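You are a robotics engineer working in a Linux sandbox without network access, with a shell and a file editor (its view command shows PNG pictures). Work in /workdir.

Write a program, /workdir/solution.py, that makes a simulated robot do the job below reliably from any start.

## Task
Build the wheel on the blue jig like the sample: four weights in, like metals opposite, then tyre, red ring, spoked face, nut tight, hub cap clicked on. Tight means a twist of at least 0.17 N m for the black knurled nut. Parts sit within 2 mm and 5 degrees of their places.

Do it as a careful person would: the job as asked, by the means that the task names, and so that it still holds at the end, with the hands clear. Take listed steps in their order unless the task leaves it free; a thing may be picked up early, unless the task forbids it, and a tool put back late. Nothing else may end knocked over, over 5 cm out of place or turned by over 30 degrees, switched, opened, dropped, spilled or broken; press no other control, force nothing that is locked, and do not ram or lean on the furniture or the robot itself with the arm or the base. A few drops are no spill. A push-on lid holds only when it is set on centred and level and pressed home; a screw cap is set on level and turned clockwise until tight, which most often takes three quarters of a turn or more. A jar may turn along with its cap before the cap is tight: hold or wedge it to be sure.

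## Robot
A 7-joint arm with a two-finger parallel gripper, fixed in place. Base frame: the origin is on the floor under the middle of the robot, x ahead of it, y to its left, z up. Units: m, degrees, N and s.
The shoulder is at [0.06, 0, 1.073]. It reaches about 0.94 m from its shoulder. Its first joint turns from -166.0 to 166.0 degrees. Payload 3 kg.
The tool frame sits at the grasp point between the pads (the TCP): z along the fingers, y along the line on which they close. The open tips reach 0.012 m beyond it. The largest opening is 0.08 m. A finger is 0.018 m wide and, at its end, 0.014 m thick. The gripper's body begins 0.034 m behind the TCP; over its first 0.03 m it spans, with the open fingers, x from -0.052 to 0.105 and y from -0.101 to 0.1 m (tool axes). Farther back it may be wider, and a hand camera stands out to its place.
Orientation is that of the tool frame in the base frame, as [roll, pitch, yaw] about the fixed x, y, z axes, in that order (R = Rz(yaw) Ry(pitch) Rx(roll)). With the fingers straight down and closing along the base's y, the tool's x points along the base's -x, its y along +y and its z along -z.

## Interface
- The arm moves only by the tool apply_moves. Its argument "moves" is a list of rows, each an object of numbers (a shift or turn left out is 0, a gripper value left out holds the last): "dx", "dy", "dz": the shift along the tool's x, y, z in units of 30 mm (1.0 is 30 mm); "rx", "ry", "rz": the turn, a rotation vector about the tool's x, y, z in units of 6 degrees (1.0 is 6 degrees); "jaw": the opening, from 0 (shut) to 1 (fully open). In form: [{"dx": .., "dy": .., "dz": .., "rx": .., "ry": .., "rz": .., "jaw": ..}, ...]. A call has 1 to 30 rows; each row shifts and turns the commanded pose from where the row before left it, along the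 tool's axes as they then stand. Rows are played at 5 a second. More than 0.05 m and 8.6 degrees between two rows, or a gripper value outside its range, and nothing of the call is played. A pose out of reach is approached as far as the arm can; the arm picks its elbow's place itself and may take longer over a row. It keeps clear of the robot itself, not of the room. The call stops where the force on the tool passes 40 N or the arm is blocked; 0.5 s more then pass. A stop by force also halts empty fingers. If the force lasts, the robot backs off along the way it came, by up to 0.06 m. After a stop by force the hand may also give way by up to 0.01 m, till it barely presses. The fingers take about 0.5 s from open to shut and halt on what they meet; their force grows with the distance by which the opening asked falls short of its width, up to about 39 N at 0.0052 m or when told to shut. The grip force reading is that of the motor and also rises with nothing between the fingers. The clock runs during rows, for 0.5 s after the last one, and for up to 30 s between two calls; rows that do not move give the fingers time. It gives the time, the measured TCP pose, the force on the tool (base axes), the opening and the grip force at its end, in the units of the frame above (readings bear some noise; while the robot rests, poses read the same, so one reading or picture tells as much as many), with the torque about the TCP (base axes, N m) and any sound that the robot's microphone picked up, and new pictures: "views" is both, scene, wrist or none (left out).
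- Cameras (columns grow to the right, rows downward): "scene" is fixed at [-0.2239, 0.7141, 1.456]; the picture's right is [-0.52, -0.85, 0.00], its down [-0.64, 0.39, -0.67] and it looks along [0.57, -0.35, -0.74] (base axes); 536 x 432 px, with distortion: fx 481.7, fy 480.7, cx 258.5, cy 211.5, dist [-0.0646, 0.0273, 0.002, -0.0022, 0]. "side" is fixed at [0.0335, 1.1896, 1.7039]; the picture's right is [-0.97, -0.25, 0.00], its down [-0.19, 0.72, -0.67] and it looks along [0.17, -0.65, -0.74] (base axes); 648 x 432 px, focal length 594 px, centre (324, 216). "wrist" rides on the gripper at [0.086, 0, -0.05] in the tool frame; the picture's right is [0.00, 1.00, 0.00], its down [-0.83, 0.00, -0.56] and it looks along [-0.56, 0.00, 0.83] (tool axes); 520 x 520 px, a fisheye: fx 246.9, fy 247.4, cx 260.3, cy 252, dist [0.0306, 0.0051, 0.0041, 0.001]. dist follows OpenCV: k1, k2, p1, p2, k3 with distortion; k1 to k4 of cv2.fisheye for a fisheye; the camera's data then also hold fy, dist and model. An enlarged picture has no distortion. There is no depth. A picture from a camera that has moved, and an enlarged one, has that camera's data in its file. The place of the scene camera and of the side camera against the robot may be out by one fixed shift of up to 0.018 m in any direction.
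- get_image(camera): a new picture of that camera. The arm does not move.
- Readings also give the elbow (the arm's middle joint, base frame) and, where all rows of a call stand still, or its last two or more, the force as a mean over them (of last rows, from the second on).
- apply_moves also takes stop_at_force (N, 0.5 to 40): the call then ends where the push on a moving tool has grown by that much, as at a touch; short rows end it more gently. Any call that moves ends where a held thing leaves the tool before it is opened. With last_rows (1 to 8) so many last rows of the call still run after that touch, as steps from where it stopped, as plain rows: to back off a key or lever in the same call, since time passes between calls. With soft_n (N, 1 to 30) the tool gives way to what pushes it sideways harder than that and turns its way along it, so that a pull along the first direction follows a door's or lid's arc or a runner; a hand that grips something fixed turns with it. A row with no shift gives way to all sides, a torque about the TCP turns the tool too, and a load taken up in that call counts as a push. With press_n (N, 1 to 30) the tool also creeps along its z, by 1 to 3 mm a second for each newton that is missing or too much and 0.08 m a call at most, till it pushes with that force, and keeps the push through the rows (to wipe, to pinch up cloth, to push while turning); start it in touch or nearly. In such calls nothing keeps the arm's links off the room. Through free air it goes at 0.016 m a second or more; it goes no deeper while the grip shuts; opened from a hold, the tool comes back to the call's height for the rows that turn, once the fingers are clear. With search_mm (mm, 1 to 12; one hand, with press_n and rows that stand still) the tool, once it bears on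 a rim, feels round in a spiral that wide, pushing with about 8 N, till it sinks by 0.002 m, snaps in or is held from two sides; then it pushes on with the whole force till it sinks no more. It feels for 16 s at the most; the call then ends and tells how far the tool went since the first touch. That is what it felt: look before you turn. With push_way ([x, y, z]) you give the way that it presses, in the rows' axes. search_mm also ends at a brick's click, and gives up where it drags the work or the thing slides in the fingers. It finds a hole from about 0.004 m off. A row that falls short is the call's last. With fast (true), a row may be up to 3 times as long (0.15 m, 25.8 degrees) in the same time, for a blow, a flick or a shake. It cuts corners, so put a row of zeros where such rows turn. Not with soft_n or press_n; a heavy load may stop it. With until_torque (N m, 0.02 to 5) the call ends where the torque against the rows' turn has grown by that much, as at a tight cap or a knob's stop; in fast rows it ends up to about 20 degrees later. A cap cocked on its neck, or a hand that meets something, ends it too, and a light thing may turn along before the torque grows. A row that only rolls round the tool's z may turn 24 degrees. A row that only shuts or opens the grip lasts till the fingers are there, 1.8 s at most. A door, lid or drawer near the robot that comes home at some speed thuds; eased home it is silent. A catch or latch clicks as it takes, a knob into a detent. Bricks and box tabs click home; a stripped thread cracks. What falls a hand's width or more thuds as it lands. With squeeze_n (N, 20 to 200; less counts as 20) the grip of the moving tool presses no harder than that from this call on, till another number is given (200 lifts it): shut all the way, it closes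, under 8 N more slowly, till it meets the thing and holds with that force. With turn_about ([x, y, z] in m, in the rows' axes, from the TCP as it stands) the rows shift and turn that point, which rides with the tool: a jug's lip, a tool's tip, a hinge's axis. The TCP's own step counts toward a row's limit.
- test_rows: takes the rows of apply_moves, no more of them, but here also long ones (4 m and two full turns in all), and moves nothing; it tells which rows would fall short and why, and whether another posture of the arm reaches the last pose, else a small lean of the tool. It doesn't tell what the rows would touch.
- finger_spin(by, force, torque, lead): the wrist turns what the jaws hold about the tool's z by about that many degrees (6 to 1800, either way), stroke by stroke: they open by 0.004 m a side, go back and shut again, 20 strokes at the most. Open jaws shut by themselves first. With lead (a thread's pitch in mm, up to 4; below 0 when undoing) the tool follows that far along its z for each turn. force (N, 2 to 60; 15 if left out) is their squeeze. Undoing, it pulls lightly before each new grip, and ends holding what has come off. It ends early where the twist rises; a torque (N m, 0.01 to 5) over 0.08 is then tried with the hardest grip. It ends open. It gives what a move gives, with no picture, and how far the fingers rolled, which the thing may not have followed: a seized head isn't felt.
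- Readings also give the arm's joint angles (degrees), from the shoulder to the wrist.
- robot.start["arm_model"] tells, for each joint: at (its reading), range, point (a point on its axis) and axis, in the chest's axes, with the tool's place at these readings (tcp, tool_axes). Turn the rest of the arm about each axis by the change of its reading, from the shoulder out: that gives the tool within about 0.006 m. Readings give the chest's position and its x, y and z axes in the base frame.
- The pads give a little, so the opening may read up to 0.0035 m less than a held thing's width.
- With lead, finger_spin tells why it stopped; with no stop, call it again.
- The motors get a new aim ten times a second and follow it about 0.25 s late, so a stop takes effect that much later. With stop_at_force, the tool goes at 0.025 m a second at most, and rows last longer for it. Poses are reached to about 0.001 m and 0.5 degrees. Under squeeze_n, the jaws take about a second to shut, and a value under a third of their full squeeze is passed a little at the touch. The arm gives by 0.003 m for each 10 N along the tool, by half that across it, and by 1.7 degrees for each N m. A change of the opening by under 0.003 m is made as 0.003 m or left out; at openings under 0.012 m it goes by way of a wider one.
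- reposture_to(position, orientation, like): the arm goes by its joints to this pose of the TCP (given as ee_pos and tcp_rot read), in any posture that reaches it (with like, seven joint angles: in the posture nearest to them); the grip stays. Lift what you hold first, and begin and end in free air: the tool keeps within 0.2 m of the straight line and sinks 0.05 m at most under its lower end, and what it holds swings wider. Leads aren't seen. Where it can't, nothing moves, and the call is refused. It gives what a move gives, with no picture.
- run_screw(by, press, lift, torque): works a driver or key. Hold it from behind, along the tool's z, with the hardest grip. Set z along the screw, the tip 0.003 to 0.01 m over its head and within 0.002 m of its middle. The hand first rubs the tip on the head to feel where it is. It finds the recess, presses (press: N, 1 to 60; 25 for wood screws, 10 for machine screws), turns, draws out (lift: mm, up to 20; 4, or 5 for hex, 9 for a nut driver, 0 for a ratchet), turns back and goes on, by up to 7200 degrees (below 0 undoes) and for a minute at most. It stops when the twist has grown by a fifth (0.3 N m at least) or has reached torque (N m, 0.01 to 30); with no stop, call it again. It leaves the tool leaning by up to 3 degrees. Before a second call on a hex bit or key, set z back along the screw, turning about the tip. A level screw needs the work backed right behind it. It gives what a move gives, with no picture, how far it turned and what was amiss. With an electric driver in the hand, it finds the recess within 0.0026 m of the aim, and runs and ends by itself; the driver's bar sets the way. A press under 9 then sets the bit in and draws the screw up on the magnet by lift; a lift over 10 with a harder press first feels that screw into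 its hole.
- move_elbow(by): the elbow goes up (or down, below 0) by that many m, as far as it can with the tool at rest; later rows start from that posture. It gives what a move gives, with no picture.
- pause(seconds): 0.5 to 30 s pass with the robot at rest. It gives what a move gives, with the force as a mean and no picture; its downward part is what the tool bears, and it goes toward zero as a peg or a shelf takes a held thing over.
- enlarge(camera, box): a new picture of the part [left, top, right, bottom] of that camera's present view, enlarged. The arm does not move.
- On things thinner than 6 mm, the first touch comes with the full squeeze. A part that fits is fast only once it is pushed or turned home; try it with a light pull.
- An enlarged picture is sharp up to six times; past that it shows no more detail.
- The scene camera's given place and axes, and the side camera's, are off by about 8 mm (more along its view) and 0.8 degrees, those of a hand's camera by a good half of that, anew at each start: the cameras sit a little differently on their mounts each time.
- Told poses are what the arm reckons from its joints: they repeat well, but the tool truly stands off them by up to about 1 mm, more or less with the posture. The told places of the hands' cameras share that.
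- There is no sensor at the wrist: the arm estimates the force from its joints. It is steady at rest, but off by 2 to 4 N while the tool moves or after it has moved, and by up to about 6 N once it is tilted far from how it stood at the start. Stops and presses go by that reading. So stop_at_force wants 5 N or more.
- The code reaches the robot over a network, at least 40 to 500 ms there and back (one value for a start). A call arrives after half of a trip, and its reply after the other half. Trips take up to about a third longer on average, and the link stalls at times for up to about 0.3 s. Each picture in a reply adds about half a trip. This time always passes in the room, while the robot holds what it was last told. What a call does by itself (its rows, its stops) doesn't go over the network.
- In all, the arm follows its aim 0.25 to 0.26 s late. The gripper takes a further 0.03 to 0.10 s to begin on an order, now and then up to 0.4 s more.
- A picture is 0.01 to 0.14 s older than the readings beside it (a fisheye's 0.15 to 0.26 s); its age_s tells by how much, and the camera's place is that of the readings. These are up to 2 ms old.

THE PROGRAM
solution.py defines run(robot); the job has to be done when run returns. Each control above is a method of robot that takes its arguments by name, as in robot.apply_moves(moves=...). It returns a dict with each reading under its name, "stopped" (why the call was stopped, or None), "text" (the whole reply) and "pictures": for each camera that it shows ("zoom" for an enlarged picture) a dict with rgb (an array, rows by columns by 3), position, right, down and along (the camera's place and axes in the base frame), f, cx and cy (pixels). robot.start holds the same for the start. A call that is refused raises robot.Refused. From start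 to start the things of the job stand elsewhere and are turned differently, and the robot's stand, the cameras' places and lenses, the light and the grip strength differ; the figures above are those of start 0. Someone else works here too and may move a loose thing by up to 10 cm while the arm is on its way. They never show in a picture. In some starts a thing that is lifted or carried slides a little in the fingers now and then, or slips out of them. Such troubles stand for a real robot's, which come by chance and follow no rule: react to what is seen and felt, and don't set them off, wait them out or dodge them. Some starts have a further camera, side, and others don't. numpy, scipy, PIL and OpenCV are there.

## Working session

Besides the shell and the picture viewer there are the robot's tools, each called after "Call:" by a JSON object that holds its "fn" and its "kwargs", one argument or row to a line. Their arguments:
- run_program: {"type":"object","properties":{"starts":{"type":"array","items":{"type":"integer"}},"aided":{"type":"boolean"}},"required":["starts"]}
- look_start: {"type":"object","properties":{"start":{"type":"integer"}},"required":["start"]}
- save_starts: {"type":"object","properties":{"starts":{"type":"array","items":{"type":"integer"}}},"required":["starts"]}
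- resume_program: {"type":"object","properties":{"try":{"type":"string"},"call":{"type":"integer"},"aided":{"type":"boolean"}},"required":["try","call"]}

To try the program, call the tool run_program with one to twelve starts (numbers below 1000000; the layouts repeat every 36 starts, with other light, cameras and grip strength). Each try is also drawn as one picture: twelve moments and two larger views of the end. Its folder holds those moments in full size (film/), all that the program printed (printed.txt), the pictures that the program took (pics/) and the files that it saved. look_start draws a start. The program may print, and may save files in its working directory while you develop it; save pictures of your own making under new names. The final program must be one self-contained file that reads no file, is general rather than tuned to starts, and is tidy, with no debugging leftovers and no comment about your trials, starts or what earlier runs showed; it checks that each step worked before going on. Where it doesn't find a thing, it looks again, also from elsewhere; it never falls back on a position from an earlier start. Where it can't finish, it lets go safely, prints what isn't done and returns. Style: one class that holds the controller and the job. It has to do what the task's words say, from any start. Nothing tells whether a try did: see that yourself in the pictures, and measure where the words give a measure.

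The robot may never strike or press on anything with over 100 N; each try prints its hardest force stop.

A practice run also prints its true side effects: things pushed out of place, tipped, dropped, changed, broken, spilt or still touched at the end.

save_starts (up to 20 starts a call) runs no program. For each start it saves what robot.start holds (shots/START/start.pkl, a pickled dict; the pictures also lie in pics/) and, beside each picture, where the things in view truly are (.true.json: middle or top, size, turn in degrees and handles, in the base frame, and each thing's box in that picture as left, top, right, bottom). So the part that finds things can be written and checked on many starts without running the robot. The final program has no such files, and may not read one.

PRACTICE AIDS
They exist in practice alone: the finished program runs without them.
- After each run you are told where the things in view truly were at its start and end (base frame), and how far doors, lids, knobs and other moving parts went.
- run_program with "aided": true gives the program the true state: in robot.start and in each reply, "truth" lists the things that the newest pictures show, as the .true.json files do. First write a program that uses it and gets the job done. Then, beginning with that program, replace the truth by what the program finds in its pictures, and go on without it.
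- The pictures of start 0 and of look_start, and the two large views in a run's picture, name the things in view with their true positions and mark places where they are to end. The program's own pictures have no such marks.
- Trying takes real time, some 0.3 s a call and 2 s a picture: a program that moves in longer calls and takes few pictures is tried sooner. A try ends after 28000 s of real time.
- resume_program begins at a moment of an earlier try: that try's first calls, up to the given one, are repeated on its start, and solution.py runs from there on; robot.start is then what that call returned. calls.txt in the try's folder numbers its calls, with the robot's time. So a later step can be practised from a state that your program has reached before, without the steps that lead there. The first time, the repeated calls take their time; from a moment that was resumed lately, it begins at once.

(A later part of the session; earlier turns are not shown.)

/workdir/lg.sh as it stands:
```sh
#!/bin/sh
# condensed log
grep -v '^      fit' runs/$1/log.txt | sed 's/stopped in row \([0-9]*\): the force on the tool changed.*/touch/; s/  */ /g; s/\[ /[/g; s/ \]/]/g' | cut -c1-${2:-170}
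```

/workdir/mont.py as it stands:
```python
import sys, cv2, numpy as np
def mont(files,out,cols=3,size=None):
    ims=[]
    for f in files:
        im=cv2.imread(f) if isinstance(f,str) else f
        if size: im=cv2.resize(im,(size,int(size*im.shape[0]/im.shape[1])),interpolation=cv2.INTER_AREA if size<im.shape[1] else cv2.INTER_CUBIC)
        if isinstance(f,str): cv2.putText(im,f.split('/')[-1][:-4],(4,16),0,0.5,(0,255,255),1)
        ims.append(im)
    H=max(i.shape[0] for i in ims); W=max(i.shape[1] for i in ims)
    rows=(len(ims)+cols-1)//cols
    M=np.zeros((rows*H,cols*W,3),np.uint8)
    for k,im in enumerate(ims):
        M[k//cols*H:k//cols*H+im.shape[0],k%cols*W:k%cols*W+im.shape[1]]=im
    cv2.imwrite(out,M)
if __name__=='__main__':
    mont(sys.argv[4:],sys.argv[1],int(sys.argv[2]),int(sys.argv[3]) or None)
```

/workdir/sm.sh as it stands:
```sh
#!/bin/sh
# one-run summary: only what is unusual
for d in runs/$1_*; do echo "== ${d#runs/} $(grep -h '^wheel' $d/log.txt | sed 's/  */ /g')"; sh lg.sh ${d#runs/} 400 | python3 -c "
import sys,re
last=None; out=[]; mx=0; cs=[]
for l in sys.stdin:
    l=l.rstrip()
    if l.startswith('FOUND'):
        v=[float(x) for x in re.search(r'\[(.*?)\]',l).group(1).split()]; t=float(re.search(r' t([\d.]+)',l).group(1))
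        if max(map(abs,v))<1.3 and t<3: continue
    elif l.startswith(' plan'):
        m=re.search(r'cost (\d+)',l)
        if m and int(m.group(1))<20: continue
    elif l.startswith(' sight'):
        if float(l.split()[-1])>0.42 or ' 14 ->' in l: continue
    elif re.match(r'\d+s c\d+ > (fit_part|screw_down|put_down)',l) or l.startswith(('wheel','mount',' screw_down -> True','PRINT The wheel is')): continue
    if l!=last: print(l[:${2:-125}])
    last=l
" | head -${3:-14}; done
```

Call:
{"fn": "run_program", "kwargs": {
  "starts": [120,122,124,126,134,135],
  "aided": true
}}

```text
start 120: the program ran to its end; ended at 428 s after 300 calls; force stops 0; side effects: none; picture: runs/029_start120/film.png
truly, at the start (base frame, m): brass wheel weight middle [0.262, 0.41, 0.763], turned 54.0 degrees; brass wheel weight middle [0.135, 0.408, 0.763], turned -114.0 degrees; steel wheel weight middle [0.274, 0.608, 0.767], turned 0.0 degrees; steel wheel weight middle [0.208, 0.639, 0.763], turned -12.0 degrees; knobbly crawler tyre middle [0.285, 0.509, 0.768], turned 16.0 degrees; red bead ring middle [0.12, 0.599, 0.754], turned -59.0 degrees; spoked wheel face middle [0.068, 0.468, 0.754], turned 18.0 degrees; black knurled nut middle [0.492, 0.465, 0.757], turned -114.0 degrees; yellow hub cap middle [0.483, 0.595, 0.755], turned 5.0 degrees; transmitter middle [-0.27, 0.755, 0.846], turned -31.0 degrees; fresh cell middle [0.041, 0.7, 0.759], turned 0.0 degrees; fresh cell middle [0.06, 0.7, 0.759], turned 0.0 degrees; steering wheel middle [-0.275, 0.796, 0.902], turned to -0.0 degrees (shut 0.0, open 35.0); cell tray middle [0.07, 0.7, 0.759], turned 0.0 degrees; fresh cell middle [0.079, 0.7, 0.759], turned 0.0 degrees
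truly, at the end (base frame, m): brass wheel weight middle [0.411, 0.568, 0.794], turned 48.0 degrees; brass wheel weight middle [0.379, 0.571, 0.794], turned -133.0 degrees; steel wheel weight middle [0.396, 0.586, 0.794], turned -140.0 degrees; steel wheel weight middle [0.394, 0.554, 0.794], turned -99.0 degrees; knobbly crawler tyre middle [0.396, 0.57, 0.794], turned 0.0 degrees; red bead ring middle [0.396, 0.569, 0.812], turned -81.0 degrees; spoked wheel face middle [0.395, 0.57, 0.816], turned -18.0 degrees; black knurled nut middle [0.395, 0.57, 0.827], turned 169.0 degrees; yellow hub cap middle [0.395, 0.57, 0.836], turned 145.0 degrees; grey rim barrel middle [0.395, 0.57, 0.799], turned -4.0 degrees; wooden weight block middle [0.257, 0.607, 0.756], turned 0.0 degrees; sample sign middle [0.56, 0.525, 0.763], turned 0.0 degrees; finished sample wheel middle [0.56, 0.62, 0.788], turned 0.0 degrees; steel parts dish middle [0.28, 0.735, 0.771], turned 0.0 degrees; parts scale tare button middle [0.555, 0.734, 0.769], slid to -0.0 (shut 0.0, open 0.002); parts scale middle [0.5, 0.82, 0.759], turned 0.0 degrees
truly, parts that move: steering wheel turns from 0 (shut) to 35 (open) degrees: -0 at the start, -0 to -0 on the way, -0 at the end; top amber parts case right latch turns from 0 (shut) to 90 (open) degrees: -0 at the start, -0 to -0 on the way, -0 at the end; middle amber parts case right latch turns from 0 (shut) to 90 (open) degrees: -0 at the start, -0 to -0 on the way, -0 at the end; parts scale tare button slides from 0 (shut) to 2 (open) mm: -0 at the start, -0 to -0 on the way, -0 at the end
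The wheel is built.

start 122: the program ran to its end; ended at 558 s after 334 calls; force stops 0; side effects: none; picture: runs/029_start122/film.png
truly, at the start (base frame, m): brass wheel weight middle [0.171, 0.74, 0.763], turned 86.0 degrees; brass wheel weight middle [0.241, 0.749, 0.763], turned 42.0 degrees; steel wheel weight middle [0.404, 0.56, 0.763], turned 63.0 degrees; steel wheel weight middle [0.36, 0.56, 0.763], turned 119.0 degrees; knobbly crawler tyre middle [0.367, 0.635, 0.768], turned 0.0 degrees; red bead ring middle [0.257, 0.632, 0.754], turned -13.0 degrees; spoked wheel face middle [0.155, 0.656, 0.754], turned 102.0 degrees; black knurled nut middle [0.204, 0.59, 0.757], turned -142.0 degrees; yellow hub cap middle [0.35, 0.712, 0.755], turned -58.0 degrees
truly, at the end (base frame, m): brass wheel weight middle [0.479, 0.721, 0.794], turned 64.0 degrees; brass wheel weight middle [0.511, 0.719, 0.794], turned 22.0 degrees; steel wheel weight middle [0.496, 0.736, 0.794], turned -30.0 degrees; steel wheel weight middle [0.494, 0.704, 0.794], turned 80.0 degrees; knobbly crawler tyre middle [0.495, 0.72, 0.794], turned -15.0 degrees; red bead ring middle [0.494, 0.72, 0.812], turned 8.0 degrees; spoked wheel face middle [0.494, 0.72, 0.816], turned 116.0 degrees; black knurled nut middle [0.495, 0.72, 0.827], turned 153.0 degrees; yellow hub cap middle [0.495, 0.72, 0.836], turned -25.0 degrees; grey rim barrel middle [0.495, 0.72, 0.799], turned -4.0 degrees; wooden weight block middle [0.357, 0.759, 0.756], turned 0.0 degrees; sample sign middle [0.66, 0.675, 0.763], turned 0.0 degrees; finished sample wheel middle [0.66, 0.77, 0.788], turned 0.0 degrees; steel parts dish middle [0.38, 0.885, 0.771], turned 0.0 degrees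; parts scale tare button middle [0.655, 0.884, 0.769], slid to -0.0 (shut 0.0, open 0.002); parts scale middle [0.6, 0.97, 0.759], turned 0.0 degrees
truly, parts that move: brake knob turns from -120 (shut) to 120 (open) degrees: -0 at the start, -0 to -0 on the way, -0 at the end; throttle rate knob turns from -120 (shut) to 120 (open) degrees: -0 at the start, -0 to -0 on the way, -0 at the end; steering rate knob turns from -120 (shut) to 120 (open) degrees: -0 at the start, -0 to -0 on the way, -0 at the end; throttle trim knob turns from -120 (shut) to 120 (open) degrees: -0 at the start, -0 to -0 on the way, -0 at the end; steering trim knob turns from -120 (shut) to 120 (open) degrees: -0 at the start, -0 to -0 on the way, -0 at the end; parts scale tare button slides from 0 (shut) to 2 (open) mm: -0 at the start, -0 to -0 on the way, -0 at the end
The wheel is built.

start 124: the program ran to its end; ended at 429 s after 300 calls; force stops 0; side effects: none; picture: runs/029_start124/film.png
truly, at the start (base frame, m): brass wheel weight middle [0.26, 0.714, 0.763], turned -132.0 degrees; brass wheel weight middle [-0.001, 0.61, 0.763], turned -31.0 degrees; steel wheel weight middle [0.229, 0.728, 0.763], turned 68.0 degrees; steel wheel weight middle [0.239, 0.772, 0.767], turned 5.0 degrees; knobbly crawler tyre middle [0.218, 0.641, 0.768], turned 0.0 degrees; red bead ring middle [0.098, 0.608, 0.754], turned -133.0 degrees; spoked wheel face middle [0.118, 0.698, 0.754], turned 163.0 degrees; black knurled nut middle [0.367, 0.624, 0.757], turned 101.0 degrees; yellow hub cap middle [0.216, 0.556, 0.755], turned -175.0 degrees
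truly, at the end (base frame, m): brass wheel weight middle [0.361, 0.719, 0.794], turned -154.0 degrees; brass wheel weight middle [0.329, 0.721, 0.794], turned -69.0 degrees; steel wheel weight middle [0.344, 0.705, 0.794], turned -29.0 degrees; steel wheel weight middle [0.346, 0.736, 0.794], turned 148.0 degrees; knobbly crawler tyre middle [0.344, 0.72, 0.794], turned -10.0 degrees; red bead ring middle [0.344, 0.72, 0.812], turned -152.0 degrees; spoked wheel face middle [0.345, 0.72, 0.816], turned 143.0 degrees; black knurled nut middle [0.345, 0.72, 0.827], turned -24.0 degrees; yellow hub cap middle [0.345, 0.72, 0.836], turned 179.0 degrees; grey rim barrel middle [0.345, 0.72, 0.799], turned -4.0 degrees; wooden weight block middle [0.188, 0.767, 0.756], turned 5.0 degrees; sample sign middle [0.51, 0.675, 0.763], turned 0.0 degrees; finished sample wheel middle [0.51, 0.77, 0.788], turned 0.0 degrees; steel parts dish middle [0.23, 0.885, 0.771], turned 0.0 degrees; parts scale tare button middle [0.505, 0.884, 0.769], slid to -0.0 (shut 0.0, open 0.002); parts scale middle [0.45, 0.97, 0.759], turned 0.0 degrees
truly, parts that move: brake knob turns from -120 (shut) to 120 (open) degrees: -0 at the start, -0 to -0 on the way, -0 at the end; throttle rate knob turns from -120 (shut) to 120 (open) degrees: -0 at the start, -0 to -0 on the way, -0 at the end; parts scale tare button slides from 0 (shut) to 2 (open) mm: -0 at the start, -0 to -0 on the way, -0 at the end
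The wheel is built.

start 126: the program ran to its end; ended at 458 s after 346 calls; force stops 0; side effects: none; picture: runs/029_start126/film.png
truly, at the start (base frame, m): brass wheel weight middle [0.301, 0.6, 0.763], turned -98.0 degrees; brass wheel weight middle [0.23, 0.584, 0.763], turned -145.0 degrees; steel wheel weight middle [0.283, 0.688, 0.763], turned 117.0 degrees; steel wheel weight middle [0.308, 0.658, 0.767], turned 0.0 degrees; knobbly crawler tyre middle [0.286, 0.486, 0.768], turned 35.0 degrees; red bead ring middle [0.008, 0.587, 0.754], turned -65.0 degrees; spoked wheel face middle [0.111, 0.615, 0.754], turned 52.0 degrees; black knurled nut middle [0.123, 0.535, 0.757], turned 113.0 degrees; yellow hub cap middle [0.477, 0.601, 0.755], turned 78.0 degrees; wooden weight block middle [0.257, 0.658, 0.756], turned 0.0 degrees; fresh cell middle [0.06, 0.75, 0.759], turned 0.0 degrees; fresh cell middle [0.041, 0.75, 0.759], turned 0.0 degrees; fresh cell middle [0.079, 0.75, 0.759], turned 0.0 degrees; fresh cell middle [0.098, 0.75, 0.759], turned 0.0 degrees; cell tray middle [0.07, 0.75, 0.759], turned 0.0 degrees
truly, at the end (base frame, m): brass wheel weight middle [0.411, 0.619, 0.794], turned -96.0 degrees; brass wheel weight middle [0.379, 0.621, 0.794], turned -160.0 degrees; steel wheel weight middle [0.394, 0.604, 0.794], turned -30.0 degrees; steel wheel weight middle [0.396, 0.636, 0.794], turned -46.0 degrees; knobbly crawler tyre middle [0.395, 0.62, 0.794], turned 31.0 degrees; red bead ring middle [0.396, 0.62, 0.812], turned -101.0 degrees; spoked wheel face middle [0.396, 0.62, 0.816], turned 30.0 degrees; black knurled nut middle [0.395, 0.62, 0.827], turned 11.0 degrees; yellow hub cap middle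 [0.395, 0.62, 0.836], turned 11.0 degrees; grey rim barrel middle [0.395, 0.62, 0.799], turned -4.0 degrees; wooden weight block middle [0.257, 0.658, 0.756], turned 0.0 degrees; sample sign middle [0.56, 0.575, 0.763], turned 0.0 degrees; finished sample wheel middle [0.56, 0.67, 0.788], turned 0.0 degrees; steel parts dish middle [0.28, 0.786, 0.771], turned 0.0 degrees; parts scale tare button middle [0.555, 0.784, 0.769], slid to -0.0 (shut 0.0, open 0.002); parts scale middle [0.5, 0.87, 0.759], turned 0.0 degrees
truly, parts that move: brake knob turns from -120 (shut) to 120 (open) degrees: -0 at the start, -0 to -0 on the way, -0 at the end; top amber parts case right latch turns from 0 (shut) to 90 (open) degrees: -0 at the start, -0 to -0 on the way, -0 at the end; middle amber parts case right latch turns from 0 (shut) to 90 (open) degrees: -0 at the start, -0 to -0 on the way, -0 at the end; parts scale tare button slides from 0 (shut) to 2 (open) mm: -0 at the start, -0 to -0 on the way, -0 at the end
Trying again: the brass weight doesn't sit in its place
Trying again: the fingers didn't close on the hub cap
The wheel is built.

start 134: the program ran to its end; ended at 612 s after 388 calls; force stops 0; side effects: none; picture: runs/029_start134/film.png
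truly, at the start (base frame, m): brass wheel weight middle [0.176, 0.633, 0.763], turned -76.0 degrees; brass wheel weight middle [0.308, 0.839, 0.763], turned -169.0 degrees; steel wheel weight middle [0.23, 0.684, 0.763], turned 44.0 degrees; steel wheel weight middle [0.275, 0.629, 0.763], turned -176.0 degrees; knobbly crawler tyre middle [0.308, 0.711, 0.768], turned 177.0 degrees; red bead ring middle [0.168, 0.777, 0.754], turned -108.0 degrees; spoked wheel face middle [0.332, 0.606, 0.754], turned 138.0 degrees; black knurled nut middle [0.065, 0.73, 0.757], turned 141.0 degrees; yellow hub cap middle [0.209, 0.644, 0.755], turned 7.0 degrees
truly, at the end (base frame, m): brass wheel weight middle [0.429, 0.771, 0.794], turned -70.0 degrees; brass wheel weight middle [0.461, 0.769, 0.794], turned 170.0 degrees; steel wheel weight middle [0.446, 0.786, 0.794], turned 106.0 degrees; steel wheel weight middle [0.443, 0.754, 0.794], turned -116.0 degrees; knobbly crawler tyre middle [0.445, 0.77, 0.794], turned -169.0 degrees; red bead ring middle [0.444, 0.77, 0.812], turned -94.0 degrees; spoked wheel face middle [0.444, 0.77, 0.816], turned 175.0 degrees; black knurled nut middle [0.445, 0.77, 0.827], turned 99.0 degrees; yellow hub cap middle [0.445, 0.77, 0.836], turned 34.0 degrees; grey rim barrel middle [0.445, 0.77, 0.799], turned -4.0 degrees; wooden weight block middle [0.307, 0.808, 0.756], turned 0.0 degrees; sample sign middle [0.61, 0.725, 0.763], turned 0.0 degrees; finished sample wheel middle [0.61, 0.82, 0.788], turned 0.0 degrees; steel parts dish middle [0.33, 0.935, 0.771], turned 0.0 degrees; parts scale tare button middle [0.605, 0.934, 0.769], slid to -0.0 (shut 0.0, open 0.002); parts scale middle [0.55, 1.02, 0.759], turned 0.0 degrees
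truly, parts that move: brake knob turns from -120 (shut) to 120 (open) degrees: -0 at the start, -0 to -0 on the way, -0 at the end; steering rate knob turns from -120 (shut) to 120 (open) degrees: -0 at the start, -0 to -0 on the way, -0 at the end; throttle rate knob turns from -120 (shut) to 120 (open) degrees: -0 at the start, -0 to -0 on the way, -0 at the end; parts scale tare button slides from 0 (shut) to 2 (open) mm: -0 at the start, -0 to -0 on the way, -0 at the end
The wheel is built.

start 135: the program ran to its end; ended at 630 s after 395 calls; force stops 0; side effects: none; picture: runs/029_start135/film.png
truly, at the start (base frame, m): brass wheel weight middle [0.312, 0.684, 0.763], turned 133.0 degrees; brass wheel weight middle [0.346, 0.623, 0.763], turned -21.0 degrees; steel wheel weight middle [0.381, 0.709, 0.763], turned 151.0 degrees; steel wheel weight middle [0.458, 0.758, 0.767], turned 0.0 degrees; knobbly crawler tyre middle [0.421, 0.629, 0.768], turned 5.0 degrees; red bead ring middle [0.273, 0.574, 0.754], turned -64.0 degrees; spoked wheel face middle [0.288, 0.749, 0.754], turned 60.0 degrees; black knurled nut middle [0.235, 0.68, 0.757], turned -94.0 degrees; yellow hub cap middle [0.374, 0.542, 0.755], turned -100.0 degrees; brake knob middle [-0.074, 0.866, 0.909], turned to -0.0 degrees (shut -120.0, open 120.0); steering rate knob middle [-0.093, 0.878, 0.919], turned to -0.0 degrees (shut -120.0, open 120.0); steering trim knob middle [-0.112, 0.889, 0.929], turned to -0.0 degrees (shut -120.0, open 120.0); throttle rate knob middle [-0.083, 0.894, 0.919], turned to -0.0 degrees (shut -120.0, open 120.0); bind button middle [-0.145, 0.895, 0.899], slid to -0.0 (shut 0.0, open 0.002); throttle trim knob middle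 [-0.103, 0.906, 0.929], turned to -0.0 degrees (shut -120.0, open 120.0)
truly, at the end (base frame, m): brass wheel weight middle [0.529, 0.721, 0.794], turned 114.0 degrees; brass wheel weight middle [0.561, 0.719, 0.794], turned 0.0 degrees; steel wheel weight middle [0.544, 0.704, 0.794], turned -153.0 degrees; steel wheel weight middle [0.546, 0.736, 0.794], turned 45.0 degrees; knobbly crawler tyre middle [0.546, 0.72, 0.794], turned 18.0 degrees; red bead ring middle [0.546, 0.72, 0.812], turned 8.0 degrees; spoked wheel face middle [0.545, 0.72, 0.816], turned 56.0 degrees; black knurled nut middle [0.545, 0.72, 0.827], turned -110.0 degrees; yellow hub cap middle [0.545, 0.72, 0.836], turned -46.0 degrees; grey rim barrel middle [0.545, 0.72, 0.799], turned -4.0 degrees; wooden weight block middle [0.409, 0.757, 0.756], turned -1.0 degrees; sample sign middle [0.71, 0.675, 0.763], turned 0.0 degrees; finished sample wheel middle [0.71, 0.77, 0.788], turned 0.0 degrees; steel parts dish middle [0.43, 0.885, 0.771], turned 0.0 degrees; parts scale tare button middle [0.705, 0.884, 0.769], slid to -0.0 (shut 0.0, open 0.002); parts scale middle [0.65, 0.97, 0.759], turned 0.0 degrees
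truly, parts that move: brake knob turns from -120 (shut) to 120 (open) degrees: -0 at the start, -0 to -0 on the way, -0 at the end; steering rate knob turns from -120 (shut) to 120 (open) degrees: -0 at the start, -0 to -0 on the way, -0 at the end; steering trim knob turns from -120 (shut) to 120 (open) degrees: -0 at the start, -0 to -0 on the way, -0 at the end; throttle rate knob turns from -120 (shut) to 120 (open) degrees: -0 at the start, -0 to -0 on the way, -0 at the end; bind button slides from 0 (shut) to 2 (open) mm: -0 at the start, -0 to -0 on the way, -0 at the end; throttle trim knob turns from -120 (shut) to 120 (open) degrees: -0 at the start, -0 to -0 on the way, -0 at the end; parts scale tare button slides from 0 (shut) to 2 (open) mm: -0 at the start, -0 to -0 on the way, -0 at the end
Trying again: the red ring slipped out of the fingers
The wheel is built.
```

```bash
cd /workdir; sh sm.sh 029 135 22
```

```text
== 029_start120 wheel [394.9 568.9 766. ] 0.66 0
 GRIP moved True [0.1 -0.7 -2.4] 0.1 f30
 GRIP moved True [1.2 -0.2 -2.1] 0.3 f35
 GRIP moved True [2.1 -0. 0.1] 0.3 f40
 GRIP moved True [-3.3 0.4 -5.] 1.3 f49
 is_in True [-2.9 0.5 -5.6] 1.3
stroke 36 lean 0 swings 373 93
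twists -18 -14 -5 19 -4 13 -1 23 23 36 37 13 12 15 n 14
 c292 {'stop_at_force': 25} at [396.1 569.7 848.8] F [-3.8, -5.4, 23.6] T [-0.03, 0.21, -0.04] w 0.0184 40.2 ['heard: snap'] snap
== 029_start122 wheel [495.5 720.7 766.2] 0.842 0
 is_in True [-0.4 -0.5 2.2] 6.8
 GRIP moved True [4.6 1.1 0.5] 4.0 f47
stroke 15 lean -24 swings 237 125
twists -3 -6 -8 -6 11 -1 -8 -3 26 32 4 55 15 24 29 n 26
 c326 {'stop_at_force': 25} at [496.2 720.1 847.7] F [-2.0, -7.0, 15.2] T [-0.25, 0.11, 0.13] w 0.0189 39.6 ['heard: snap'] snap
== 029_start124 wheel [343.7 719.8 765.8] 0.774 0
 GRIP moved True [-1.9 0.6 -1.] 1.2 f37
 is_in True [-1.2 -2. -1.4] 1.3
 GRIP moved True [2.8 -1. 0.7] 2.5 f47
stroke 36 lean 0 swings 371 91
twists 10 -2 -13 -11 -1 0 0 14 18 23 14 18 32 26 n 14
 c292 {'stop_at_force': 25} at [344.1 720.4 846.7] F [-2.3, -8.9, 18.2] T [-0.3, -0.08, 0.0] w 0.0184 32.5 ['heard: snap'] snap
== 029_start126 wheel [395.8 619.3 766.1] 0.705 0
FOUND brass [1.2 0.1 1.9] t0.3 f28 TRUE [15. 1.7 27.6] t0 err [2.2 -1.6 2.3]
PRINT Trying again: the brass weight doesn't sit in its place
 GRIP moved True [-0.9 0.3 -2.1] 2.3 f29
 c163 {} at [284.1 689.5 799.6] F [-0.7, -1.1, -0.9] T [-0.06, -0.08, 0.05] w 0.0211 0.1 touch
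 c164 {'stop_at_force': 10} at [286. 689.5 780.5] F [-0.5, -0.9, 0.2] T [0.15, -0.16, 0.05] w 0.0211 0.1
 GRIP moved True [4.1 -0.9 1.3] 1.1 f51
stroke 36 lean 0 swings 370 90
twists 1 -10 -5 4 -7 1 7 28 14 8 31 42 29 17 n 14
PRINT Trying again: the fingers didn't close on the hub cap
 changed [8. -12. 64.] 0.05
413s c315 > search
FOUND cap [32.8 -89.4 -81.1] t0.0 f83 TRUE [31.9 -88.2 -11.3] t0 err [1. -1.1 0.2]
 c338 {'stop_at_force': 25} at [395.4 620.3 847.] F [-4.8, -8.6, 20.5] T [-0.2, 0.03, -0.14] w 0.0187 42.0 ['heard: snap'] snap
== 029_start134 wheel [444.3 770.6 766. ] 0.861 0
 plan brass -> cost 25 w 12 held 7.3 lean 36>29 roll 0 sw 329>328 tilt 0>7
 GRIP moved True [-1.9 0.2 -1.4] 3.3 f26
 is_in False [-1.9 -1.1 1.4] 10.6
 GRIP moved True [0.6 -0.3 -2.9] 4.0 f27
 GRIP moved True [1.5 -0.3 4.] 0.7 f29
 is_in True [-0.6 0.8 3.] 7.3
 is_in True [0.8 0. 2.3] 6.9
 c149 {} at [446.4 788. 826.8] F [-0.5, 0.4, -0.3] T [0.05, 0.03, -0.16] w 0.0108 25.1 touch
 is_in False [0.7 -0.1 5.8] 0.3
 c151 {'press_n': 8} at [445.4 786.1 813.7] F [0.2, 0.8, 0.5] T [0.22, 0.09, -0.13] w 0.0108 25.0 stopped in row 10: it sank and bears 
 GRIP moved True [1.5 -0.3 -0.3] 4.1 f46
 is_in True [0.3 -0.2 -7.6] 4.7
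 is_in True [0.3 0.1 3.1] 7.1
stroke 10 lean -24 swings 216 144
twists -4 2 13 16 7 0 -8 9 26 -3 11 3 26 16 6 n 37
 c380 {'stop_at_force': 25} at [445. 770. 847.8] F [-2.9, -9.5, 17.8] T [0.07, 0.18, -0.06] w 0.0188 25.5 ['heard: snap'] snap
== 029_start135 wheel [545.6 719.5 765.9] 0.868 0
 plan brass -> cost 23 w 12 held 6.0 lean 28>28 roll 0 sw 302>329 tilt 0>7
 is_in True [0. -0.1 1.7] 7.0
 is_in True [0. -0.3 2.2] 6.7
 is_in True [-0.1 -0.3 2.6] 6.7
 is_in True [-0.3 -0.7 1.9] 6.5
 GRIP moved True [2.2 0.6 0.7] 1.3 f50
 c190 {} at [485.9 698.5 859.2] F [1.0, -0.8, 0.0] T [0.07, 0.31, 0.06] w 0.0 24.6 stopped in row 8: the held thing left the tool; the 
PRINT Trying again: the red ring slipped out of the fingers
 changed [-38. -24. 38.] 0.19
270s c201 > search
FOUND ring [-94.7 -34.8 -58.] t0.0 f62 TRUE [-95.3 -34.4 -11.8] t0 err [0.6 -0.4 0.]
FOUND ring [-0.6 0.2 1.6] t2.3 f68 TRUE [-0.7 0.8 47.2] t2 err [0.2 -0.6 0.6]
stroke 10 lean -30 swings 216 144
twists 4 -2 6 4 4 18 -5 11 5 17 27 11 17 15 18 n 37
 c387 {'stop_at_force': 25} at [545.7 721.1 847.9] F [-2.7, -8.2, 15.1] T [0.11, 0.31, 0.09] w 0.0186 35.1 ['heard: snap'] snap
```

```bash
cd /workdir && grep -B3 "FOUND brass \[1.2" runs/029_start126/log.txt | cut -c1-120; grep -h FOUND runs/029*/log.txt runs/028*/log.txt runs/027*/log.txt | grep -v "t90\|t0.0 " | sed 's/[][]/ /g' | awk '$3*$3+$4*$4<25 && $5<5 && $5>-5 {k=$2; n[k]++; z[k]=z[k]" "$5; t[k]=t[k]" "substr($6,2)} END{for(k in n) print k,"z:"z[k],"\n   t:"t[k]}'; python3 - <<'E'
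import cv2,glob
from mont import mont
ims=[cv2.imread(f'runs/029_start126/f0{n}.jpg') for n in (27,28)]+[cv2.imread(f'runs/029_start135/f0{n}.jpg') for n in (67,68)]
mont(ims,'tmp/m.png',4,360)
E
```

```text
      fit 26 q=0.71 n=74 d [-0.3  0.1 -0.4] [-0.2  0.2 -0. ]
      fit 27 q=0.88 n=107 d [-0.5  0.5 -0.5] [-0.3  0.1 -0. ]
      fit 28 q=0.81 n=87 d [ 1.8 -0.  -0.1] [0.1 0.8 0. ]
FOUND brass [1.2 0.1 1.9] t0.3 f28 TRUE [15.   1.7 27.6] t0 err [ 2.2 -1.6  2.3]
cap z: -0.2 -0.4 0. 0. -0.2 -0.1 
   t: 0.1 0.1 0.1 0.2 0.1 0.1
nut z: -0.6 -0. 0.4 0.1 -0. -0.5 -0.3 
   t: 0.3 0.2 0.3 0.3 0.2 0.3 0.3
tyre z: -0.4 -0.2 0.3 -0.1 0.2 -0.6 
   t: 0.2 0.2 0.1 0.2 0.1 0.2
ring z: -0.4 -0.1 -0.3 0.7 1. 1.6 0.9 
   t: 0.1 0.1 0.1 0.1 1.7 2.3 2.2
steel z: -0.5 -0.2 -0.1 0.3 0.1 0.1 0.1 0.4 0.6 0.4 0.2 -0.1 0.1 -0.1 -0.6 0.9 -0. -0.5 
   t: 0.4 0.1 0.2 0.3 0.4 0.5 0.1 0.5 0.3 0.7 0.7 0.4 0.5 0.3 0.1 0.4 0.5 0.4
face z: 0.3 0.4 0.6 0.4 1. 0.4 
   t: 0.1 0.1 0.1 0.1 1.7 0.1
brass z: -0.5 0.3 0.5 -0.1 -0.1 0.1 1.9 -0.5 0.5 0.2 -0.2 -0.2 0.2 0.5 0.1 0.9 0.7 0.4 -0. -0.1 0.6 0.6 
   t: 0.3 0.9 0.3 0.3 0.1 0.4 0.3 0.8 0.3 0.1 0.5 0.2 0.3 0.4 0.1 0.9 0.4 0.7 0.4 1.2 0.3 1.1
```

View /workdir/tmp/m.png

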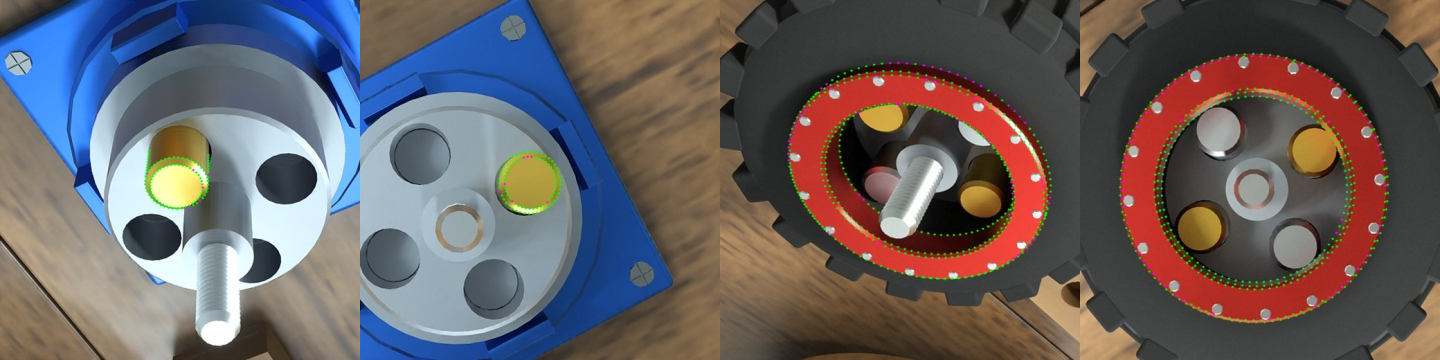

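Call:
{"fn": "run_program", "kwargs": {
  "starts": [132,139,141,149,150,121],
  "aided": true
}}

```text
start 132: the program ran to its end; ended at 437 s after 312 calls; force stops 0; side effects: none; picture: runs/030_start132/film.png
truly, at the start (base frame, m): brass wheel weight middle [0.174, 0.577, 0.763], turned 126.0 degrees; brass wheel weight middle [0.18, 0.489, 0.763], turned -146.0 degrees; steel wheel weight middle [0.066, 0.59, 0.763], turned 142.0 degrees; steel wheel weight middle [0.088, 0.669, 0.763], turned -162.0 degrees; knobbly crawler tyre middle [0.269, 0.556, 0.768], turned -94.0 degrees; red bead ring middle [0.115, 0.506, 0.754], turned 158.0 degrees; spoked wheel face middle [0.159, 0.632, 0.754], turned -163.0 degrees; black knurled nut middle [0.116, 0.567, 0.757], turned 80.0 degrees; yellow hub cap middle [0.429, 0.778, 0.755], turned 147.0 degrees; brake knob middle [-0.224, 0.816, 0.909], turned to -0.0 degrees (shut -120.0, open 120.0); transmitter middle [-0.27, 0.855, 0.846], turned -31.0 degrees; fresh cell middle [0.041, 0.8, 0.759], turned 0.0 degrees; steering wheel middle [-0.275, 0.896, 0.902], turned to -0.0 degrees (shut 0.0, open 35.0); fresh cell middle [0.06, 0.8, 0.759], turned 0.0 degrees; cell tray middle [0.07, 0.8, 0.759], turned 0.0 degrees; fresh cell middle [0.079, 0.8, 0.759], turned 0.0 degrees
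truly, at the end (base frame, m): brass wheel weight middle [0.379, 0.672, 0.794], turned 105.0 degrees; brass wheel weight middle [0.411, 0.668, 0.794], turned -161.0 degrees; steel wheel weight middle [0.393, 0.654, 0.794], turned 17.0 degrees; steel wheel weight middle [0.397, 0.686, 0.794], turned 75.0 degrees; knobbly crawler tyre middle [0.396, 0.67, 0.794], turned -101.0 degrees; red bead ring middle [0.396, 0.67, 0.812], turned 129.0 degrees; spoked wheel face middle [0.395, 0.67, 0.816], turned 171.0 degrees; black knurled nut middle [0.395, 0.67, 0.827], turned -9.0 degrees; yellow hub cap middle [0.395, 0.67, 0.836], turned 81.0 degrees; grey rim barrel middle [0.395, 0.67, 0.799], turned -5.0 degrees; wooden weight block middle [0.257, 0.708, 0.756], turned 0.0 degrees; sample sign middle [0.56, 0.625, 0.763], turned 0.0 degrees; finished sample wheel middle [0.56, 0.72, 0.788], turned 0.0 degrees; steel parts dish middle [0.28, 0.835, 0.771], turned 0.0 degrees; parts scale tare button middle [0.555, 0.834, 0.769], slid to -0.0 (shut 0.0, open 0.002); parts scale middle [0.5, 0.92, 0.759], turned 0.0 degrees
truly, parts that move: brake knob turns from -120 (shut) to 120 (open) degrees: -0 at the start, -0 to -0 on the way, -0 at the end; steering wheel turns from 0 (shut) to 35 (open) degrees: -0 at the start, -0 to -0 on the way, -0 at the end; parts scale tare button slides from 0 (shut) to 2 (open) mm: -0 at the start, -0 to -0 on the way, -0 at the end
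The wheel is built.

start 139: the program ran to its end; ended at 426 s after 310 calls; force stops 0; side effects: none; picture: runs/030_start139/film.png
truly, at the start (base frame, m): brass wheel weight middle [0.077, 0.701, 0.763], turned 14.0 degrees; brass wheel weight middle [0.26, 0.581, 0.763], turned 165.0 degrees; steel wheel weight middle [0.204, 0.651, 0.763], turned -7.0 degrees; steel wheel weight middle [0.168, 0.671, 0.763], turned -42.0 degrees; knobbly crawler tyre middle [0.282, 0.663, 0.768], turned -8.0 degrees; red bead ring middle [0.067, 0.643, 0.754], turned 91.0 degrees; spoked wheel face middle [0.137, 0.76, 0.754], turned -11.0 degrees; black knurled nut middle [0.396, 0.805, 0.757], turned 133.0 degrees; yellow hub cap middle [0.307, 0.561, 0.755], turned -118.0 degrees
truly, at the end (base frame, m): brass wheel weight middle [0.379, 0.721, 0.794], turned -12.0 degrees; brass wheel weight middle [0.411, 0.719, 0.794], turned 152.0 degrees; steel wheel weight middle [0.396, 0.736, 0.794], turned 51.0 degrees; steel wheel weight middle [0.394, 0.704, 0.794], turned -151.0 degrees; knobbly crawler tyre middle [0.395, 0.719, 0.794], turned -24.0 degrees; red bead ring middle [0.396, 0.719, 0.812], turned 33.0 degrees; spoked wheel face middle [0.395, 0.72, 0.816], turned -71.0 degrees; black knurled nut middle [0.395, 0.72, 0.827], turned 130.0 degrees; yellow hub cap middle [0.395, 0.72, 0.836], turned -89.0 degrees; grey rim barrel middle [0.395, 0.72, 0.799], turned -4.0 degrees; wooden weight block middle [0.257, 0.758, 0.756], turned 0.0 degrees; sample sign middle [0.56, 0.675, 0.763], turned 0.0 degrees; finished sample wheel middle [0.56, 0.77, 0.788], turned 0.0 degrees; steel parts dish middle [0.28, 0.885, 0.771], turned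 0.0 degrees; parts scale tare button middle [0.555, 0.884, 0.769], slid to -0.0 (shut 0.0, open 0.002); parts scale middle [0.5, 0.97, 0.759], turned 0.0 degrees
truly, parts that move: brake knob turns from -120 (shut) to 120 (open) degrees: -0 at the start, -0 to -0 on the way, -0 at the end; throttle rate knob turns from -120 (shut) to 120 (open) degrees: -0 at the start, -0 to -0 on the way, -0 at the end; steering rate knob turns from -120 (shut) to 120 (open) degrees: -0 at the start, -0 to -0 on the way, -0 at the end; parts scale tare button slides from 0 (shut) to 2 (open) mm: -0 at the start, -0 to -0 on the way, -0 at the end; card flap turns from -15 (shut) to 120 (open) degrees: -0 at the start, -0 to -0 on the way, -0 at the end
The wheel is built.

start 141: the program ran to its end; ended at 487 s after 314 calls; force stops 0; side effects: none; picture: runs/030_start141/film.png
truly, at the start (base frame, m): brass wheel weight middle [0.324, 0.597, 0.763], turned 53.0 degrees; brass wheel weight middle [0.323, 0.682, 0.763], turned -128.0 degrees; steel wheel weight middle [0.273, 0.664, 0.763], turned -25.0 degrees; steel wheel weight middle [0.429, 0.686, 0.763], turned -45.0 degrees; knobbly crawler tyre middle [0.438, 0.544, 0.768], turned 1.0 degrees; red bead ring middle [0.259, 0.485, 0.754], turned -112.0 degrees; spoked wheel face middle [0.266, 0.609, 0.754], turned 173.0 degrees; black knurled nut middle [0.559, 0.727, 0.757], turned -89.0 degrees; yellow hub cap middle [0.357, 0.519, 0.755], turned -81.0 degrees
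truly, at the end (base frame, m): brass wheel weight middle [0.561, 0.619, 0.794], turned 47.0 degrees; brass wheel weight middle [0.53, 0.621, 0.794], turned -143.0 degrees; steel wheel weight middle [0.543, 0.604, 0.794], turned -129.0 degrees; steel wheel weight middle [0.546, 0.635, 0.794], turned -86.0 degrees; knobbly crawler tyre middle [0.546, 0.62, 0.794], turned 0.0 degrees; red bead ring middle [0.546, 0.62, 0.812], turned -131.0 degrees; spoked wheel face middle [0.546, 0.62, 0.816], turned 145.0 degrees; black knurled nut middle [0.545, 0.62, 0.827], turned 146.0 degrees; yellow hub cap middle [0.545, 0.62, 0.836], turned -90.0 degrees; grey rim barrel middle [0.545, 0.62, 0.799], turned -4.0 degrees; wooden weight block middle [0.407, 0.658, 0.756], turned 0.0 degrees; sample sign middle [0.71, 0.575, 0.763], turned 0.0 degrees; finished sample wheel middle [0.71, 0.67, 0.788], turned 0.0 degrees; steel parts dish middle [0.43, 0.785, 0.771], turned 0.0 degrees; parts scale tare button middle [0.705, 0.784, 0.769], slid to -0.0 (shut 0.0, open 0.002); fresh cell middle [0.248, 0.75, 0.759], turned 0.0 degrees
truly, parts that move: brake knob turns from -120 (shut) to 120 (open) degrees: -0 at the start, -0 to -0 on the way, -0 at the end; top amber parts case right latch turns from 0 (shut) to 90 (open) degrees: -0 at the start, -0 to -0 on the way, -0 at the end; middle amber parts case right latch turns from 0 (shut) to 90 (open) degrees: -0 at the start, -0 to -0 on the way, -0 at the end; parts scale tare button slides from 0 (shut) to 2 (open) mm: -0 at the start, -0 to -0 on the way, -0 at the end
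The wheel is built.

start 149: the program ran to its end; ended at 588 s after 351 calls; force stops 0; side effects: none; picture: runs/030_start149/film.png
truly, at the start (base frame, m): brass wheel weight middle [0.133, 0.659, 0.763], turned -107.0 degrees; brass wheel weight middle [0.147, 0.6, 0.763], turned 162.0 degrees; steel wheel weight middle [0.305, 0.602, 0.763], turned -27.0 degrees; steel wheel weight middle [0.206, 0.605, 0.763], turned 177.0 degrees; knobbly crawler tyre middle [0.26, 0.688, 0.768], turned -3.0 degrees; red bead ring middle [0.039, 0.628, 0.754], turned -93.0 degrees; spoked wheel face middle [0.129, 0.713, 0.754], turned -179.0 degrees; black knurled nut middle [0.147, 0.784, 0.757], turned -44.0 degrees; yellow hub cap middle [0.44, 0.686, 0.755], turned 101.0 degrees
truly, at the end (base frame, m): brass wheel weight middle [0.379, 0.771, 0.794], turned -114.0 degrees; brass wheel weight middle [0.41, 0.769, 0.794], turned 177.0 degrees; steel wheel weight middle [0.396, 0.786, 0.794], turned 44.0 degrees; steel wheel weight middle [0.393, 0.754, 0.794], turned -123.0 degrees; knobbly crawler tyre middle [0.394, 0.77, 0.794], turned -19.0 degrees; red bead ring middle [0.394, 0.77, 0.812], turned -96.0 degrees; spoked wheel face middle [0.395, 0.77, 0.816], turned -172.0 degrees; black knurled nut middle [0.395, 0.77, 0.827], turned -102.0 degrees; yellow hub cap middle [0.395, 0.77, 0.836], turned 67.0 degrees; grey rim barrel middle [0.395, 0.77, 0.799], turned -5.0 degrees; wooden weight block middle [0.257, 0.808, 0.756], turned 0.0 degrees; sample sign middle [0.56, 0.725, 0.763], turned 0.0 degrees; finished sample wheel middle [0.56, 0.82, 0.788], turned 0.0 degrees; steel parts dish middle [0.28, 0.935, 0.771], turned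 0.0 degrees; parts scale tare button middle [0.555, 0.934, 0.769], slid to -0.0 (shut 0.0, open 0.002); parts scale middle [0.5, 1.02, 0.759], turned 0.0 degrees
truly, parts that move: brake knob turns from -120 (shut) to 120 (open) degrees: -0 at the start, -0 to -0 on the way, -0 at the end; steering rate knob turns from -120 (shut) to 120 (open) degrees: -0 at the start, -0 to -0 on the way, -0 at the end; throttle rate knob turns from -120 (shut) to 120 (open) degrees: -0 at the start, -0 to -0 on the way, -0 at the end; parts scale tare button slides from 0 (shut) to 2 (open) mm: -0 at the start, -0 to -0 on the way, -0 at the end
The wheel is built.

start 150: the program ran to its end; ended at 511 s after 328 calls; force stops 0; side effects: none; picture: runs/030_start150/film.png
truly, at the start (base frame, m): brass wheel weight middle [0.043, 0.732, 0.763], turned 5.0 degrees; brass wheel weight middle [0.201, 0.483, 0.763], turned -30.0 degrees; steel wheel weight middle [0.227, 0.681, 0.756], turned -176.0 degrees; steel wheel weight middle [0.259, 0.489, 0.763], turned 69.0 degrees; knobbly crawler tyre middle [0.274, 0.568, 0.768], turned 2.0 degrees; red bead ring middle [0.083, 0.65, 0.754], turned -140.0 degrees; spoked wheel face middle [0.173, 0.558, 0.754], turned -16.0 degrees; black knurled nut middle [0.168, 0.803, 0.757], turned 101.0 degrees; yellow hub cap middle [0.511, 0.552, 0.755], turned -109.0 degrees; brake knob middle [-0.224, 0.816, 0.909], turned to -0.0 degrees (shut -120.0, open 120.0); steering rate knob middle [-0.243, 0.828, 0.919], turned to -0.0 degrees (shut -120.0, open 120.0); throttle rate knob middle [-0.233, 0.844, 0.919], turned to -0.0 degrees (shut -120.0, open 120.0); steering trim knob middle [-0.262, 0.839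, 0.929], turned to -0.0 degrees (shut -120.0, open 120.0)
truly, at the end (base frame, m): brass wheel weight middle [0.411, 0.669, 0.794], turned -25.0 degrees; brass wheel weight middle [0.379, 0.671, 0.794], turned -47.0 degrees; steel wheel weight middle [0.394, 0.655, 0.794], turned 98.0 degrees; steel wheel weight middle [0.396, 0.686, 0.794], turned -46.0 degrees; knobbly crawler tyre middle [0.394, 0.67, 0.794], turned -10.0 degrees; red bead ring middle [0.394, 0.671, 0.812], turned -171.0 degrees; spoked wheel face middle [0.395, 0.671, 0.816], turned -34.0 degrees; black knurled nut middle [0.395, 0.67, 0.827], turned -1.0 degrees; yellow hub cap middle [0.395, 0.67, 0.836], turned -97.0 degrees; grey rim barrel middle [0.395, 0.67, 0.799], turned -4.0 degrees; wooden weight block middle [0.25, 0.722, 0.756], turned -3.0 degrees; sample sign middle [0.56, 0.625, 0.763], turned 0.0 degrees; finished sample wheel middle [0.56, 0.72, 0.788], turned 0.0 degrees; steel parts dish middle [0.28, 0.835, 0.771], turned 0.0 degrees; parts scale tare button middle [0.555, 0.834, 0.769], slid to -0.0 (shut 0.0, open 0.002); parts scale middle [0.5, 0.92, 0.759], turned 0.0 degrees
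truly, parts that move: brake knob turns from -120 (shut) to 120 (open) degrees: -0 at the start, -0 to -0 on the way, -0 at the end; steering rate knob turns from -120 (shut) to 120 (open) degrees: -0 at the start, -0 to -0 on the way, -0 at the end; throttle rate knob turns from -120 (shut) to 120 (open) degrees: -0 at the start, -0 to -0 on the way, -0 at the end; steering trim knob turns from -120 (shut) to 120 (open) degrees: -0 at the start, -0 to -0 on the way, -0 at the end; parts scale tare button slides from 0 (shut) to 2 (open) mm: -0 at the start, -0 to -0 on the way, -0 at the end; card flap turns from -15 (shut) to 120 (open) degrees: -0 at the start, -0 to -0 on the way, -0 at the end
The wheel is built.

start 121: the program ran to its end; ended at 169 s after 130 calls; force stops 0; side effects: none; picture: runs/030_start121/film.png
truly, at the start (base frame, m): brass wheel weight middle [0.107, 0.75, 0.763], turned 153.0 degrees; brass wheel weight middle [0.015, 0.625, 0.763], turned 6.0 degrees; steel wheel weight middle [0.056, 0.649, 0.763], turned 100.0 degrees; steel wheel weight middle [-0.004, 0.662, 0.763], turned -63.0 degrees; knobbly crawler tyre middle [0.163, 0.626, 0.768], turned 59.0 degrees; red bead ring middle [0.029, 0.789, 0.754], turned 179.0 degrees; spoked wheel face middle [0.149, 0.785, 0.754], turned -40.0 degrees; black knurled nut middle [0.106, 0.543, 0.757], turned -135.0 degrees; yellow hub cap middle [0.396, 0.563, 0.755], turned -32.0 degrees
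truly, at the end (base frame, m): brass wheel weight middle [0.107, 0.75, 0.763], turned 153.0 degrees; brass wheel weight middle [0.015, 0.625, 0.763], turned 6.0 degrees; steel wheel weight middle [0.056, 0.649, 0.763], turned 100.0 degrees; steel wheel weight middle [-0.004, 0.662, 0.763], turned -63.0 degrees; knobbly crawler tyre middle [0.163, 0.626, 0.768], turned 59.0 degrees; red bead ring middle [0.029, 0.789, 0.754], turned 179.0 degrees; spoked wheel face middle [0.149, 0.785, 0.754], turned -40.0 degrees; black knurled nut middle [0.106, 0.543, 0.757], turned -135.0 degrees; yellow hub cap middle [0.396, 0.563, 0.755], turned -32.0 degrees; wooden weight block middle [0.222, 0.708, 0.756], turned -45.0 degrees; fresh cell middle [0.175, 0.885, 0.759], turned -45.0 degrees; fresh cell middle [0.162, 0.899, 0.759], turned -45.0 degrees; cell tray middle [0.155, 0.905, 0.759], turned -45.0 degrees; fresh cell middle [0.149, 0.912, 0.759], turned -45.0 degrees; fresh cell middle [0.135, 0.925, 0.759], turned -45.0 degrees; steel parts dish middle [0.328, 0.781, 0.771], turned -45.0 degrees
truly, parts that move: parts scale tare button slides from 0 (shut) to 2 (open) mm: -0 at the start, -0 to -0 on the way, -0 at the end; bath start key slides from 0 (shut) to 2 (open) mm: -0 at the start, -0 to -0 on the way, -0 at the end; bath timer dial turns from -60 (shut) to 60 (open) degrees: -0 at the start, -0 to -0 on the way, -0 at the end
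Trying again: the brass weight is no longer where it was
Trying again: the brass weight is no longer where it was
Trying again: the brass weight is no longer where it was
Trying again: the brass weight is no longer where it was
Trying again: the brass weight is no longer where it was
Giving up: the brass weight is no longer where it was
Not done: brass weight, brass weight, steel weight, steel weight, tyre, red ring, spoked face, nut, hub cap
```

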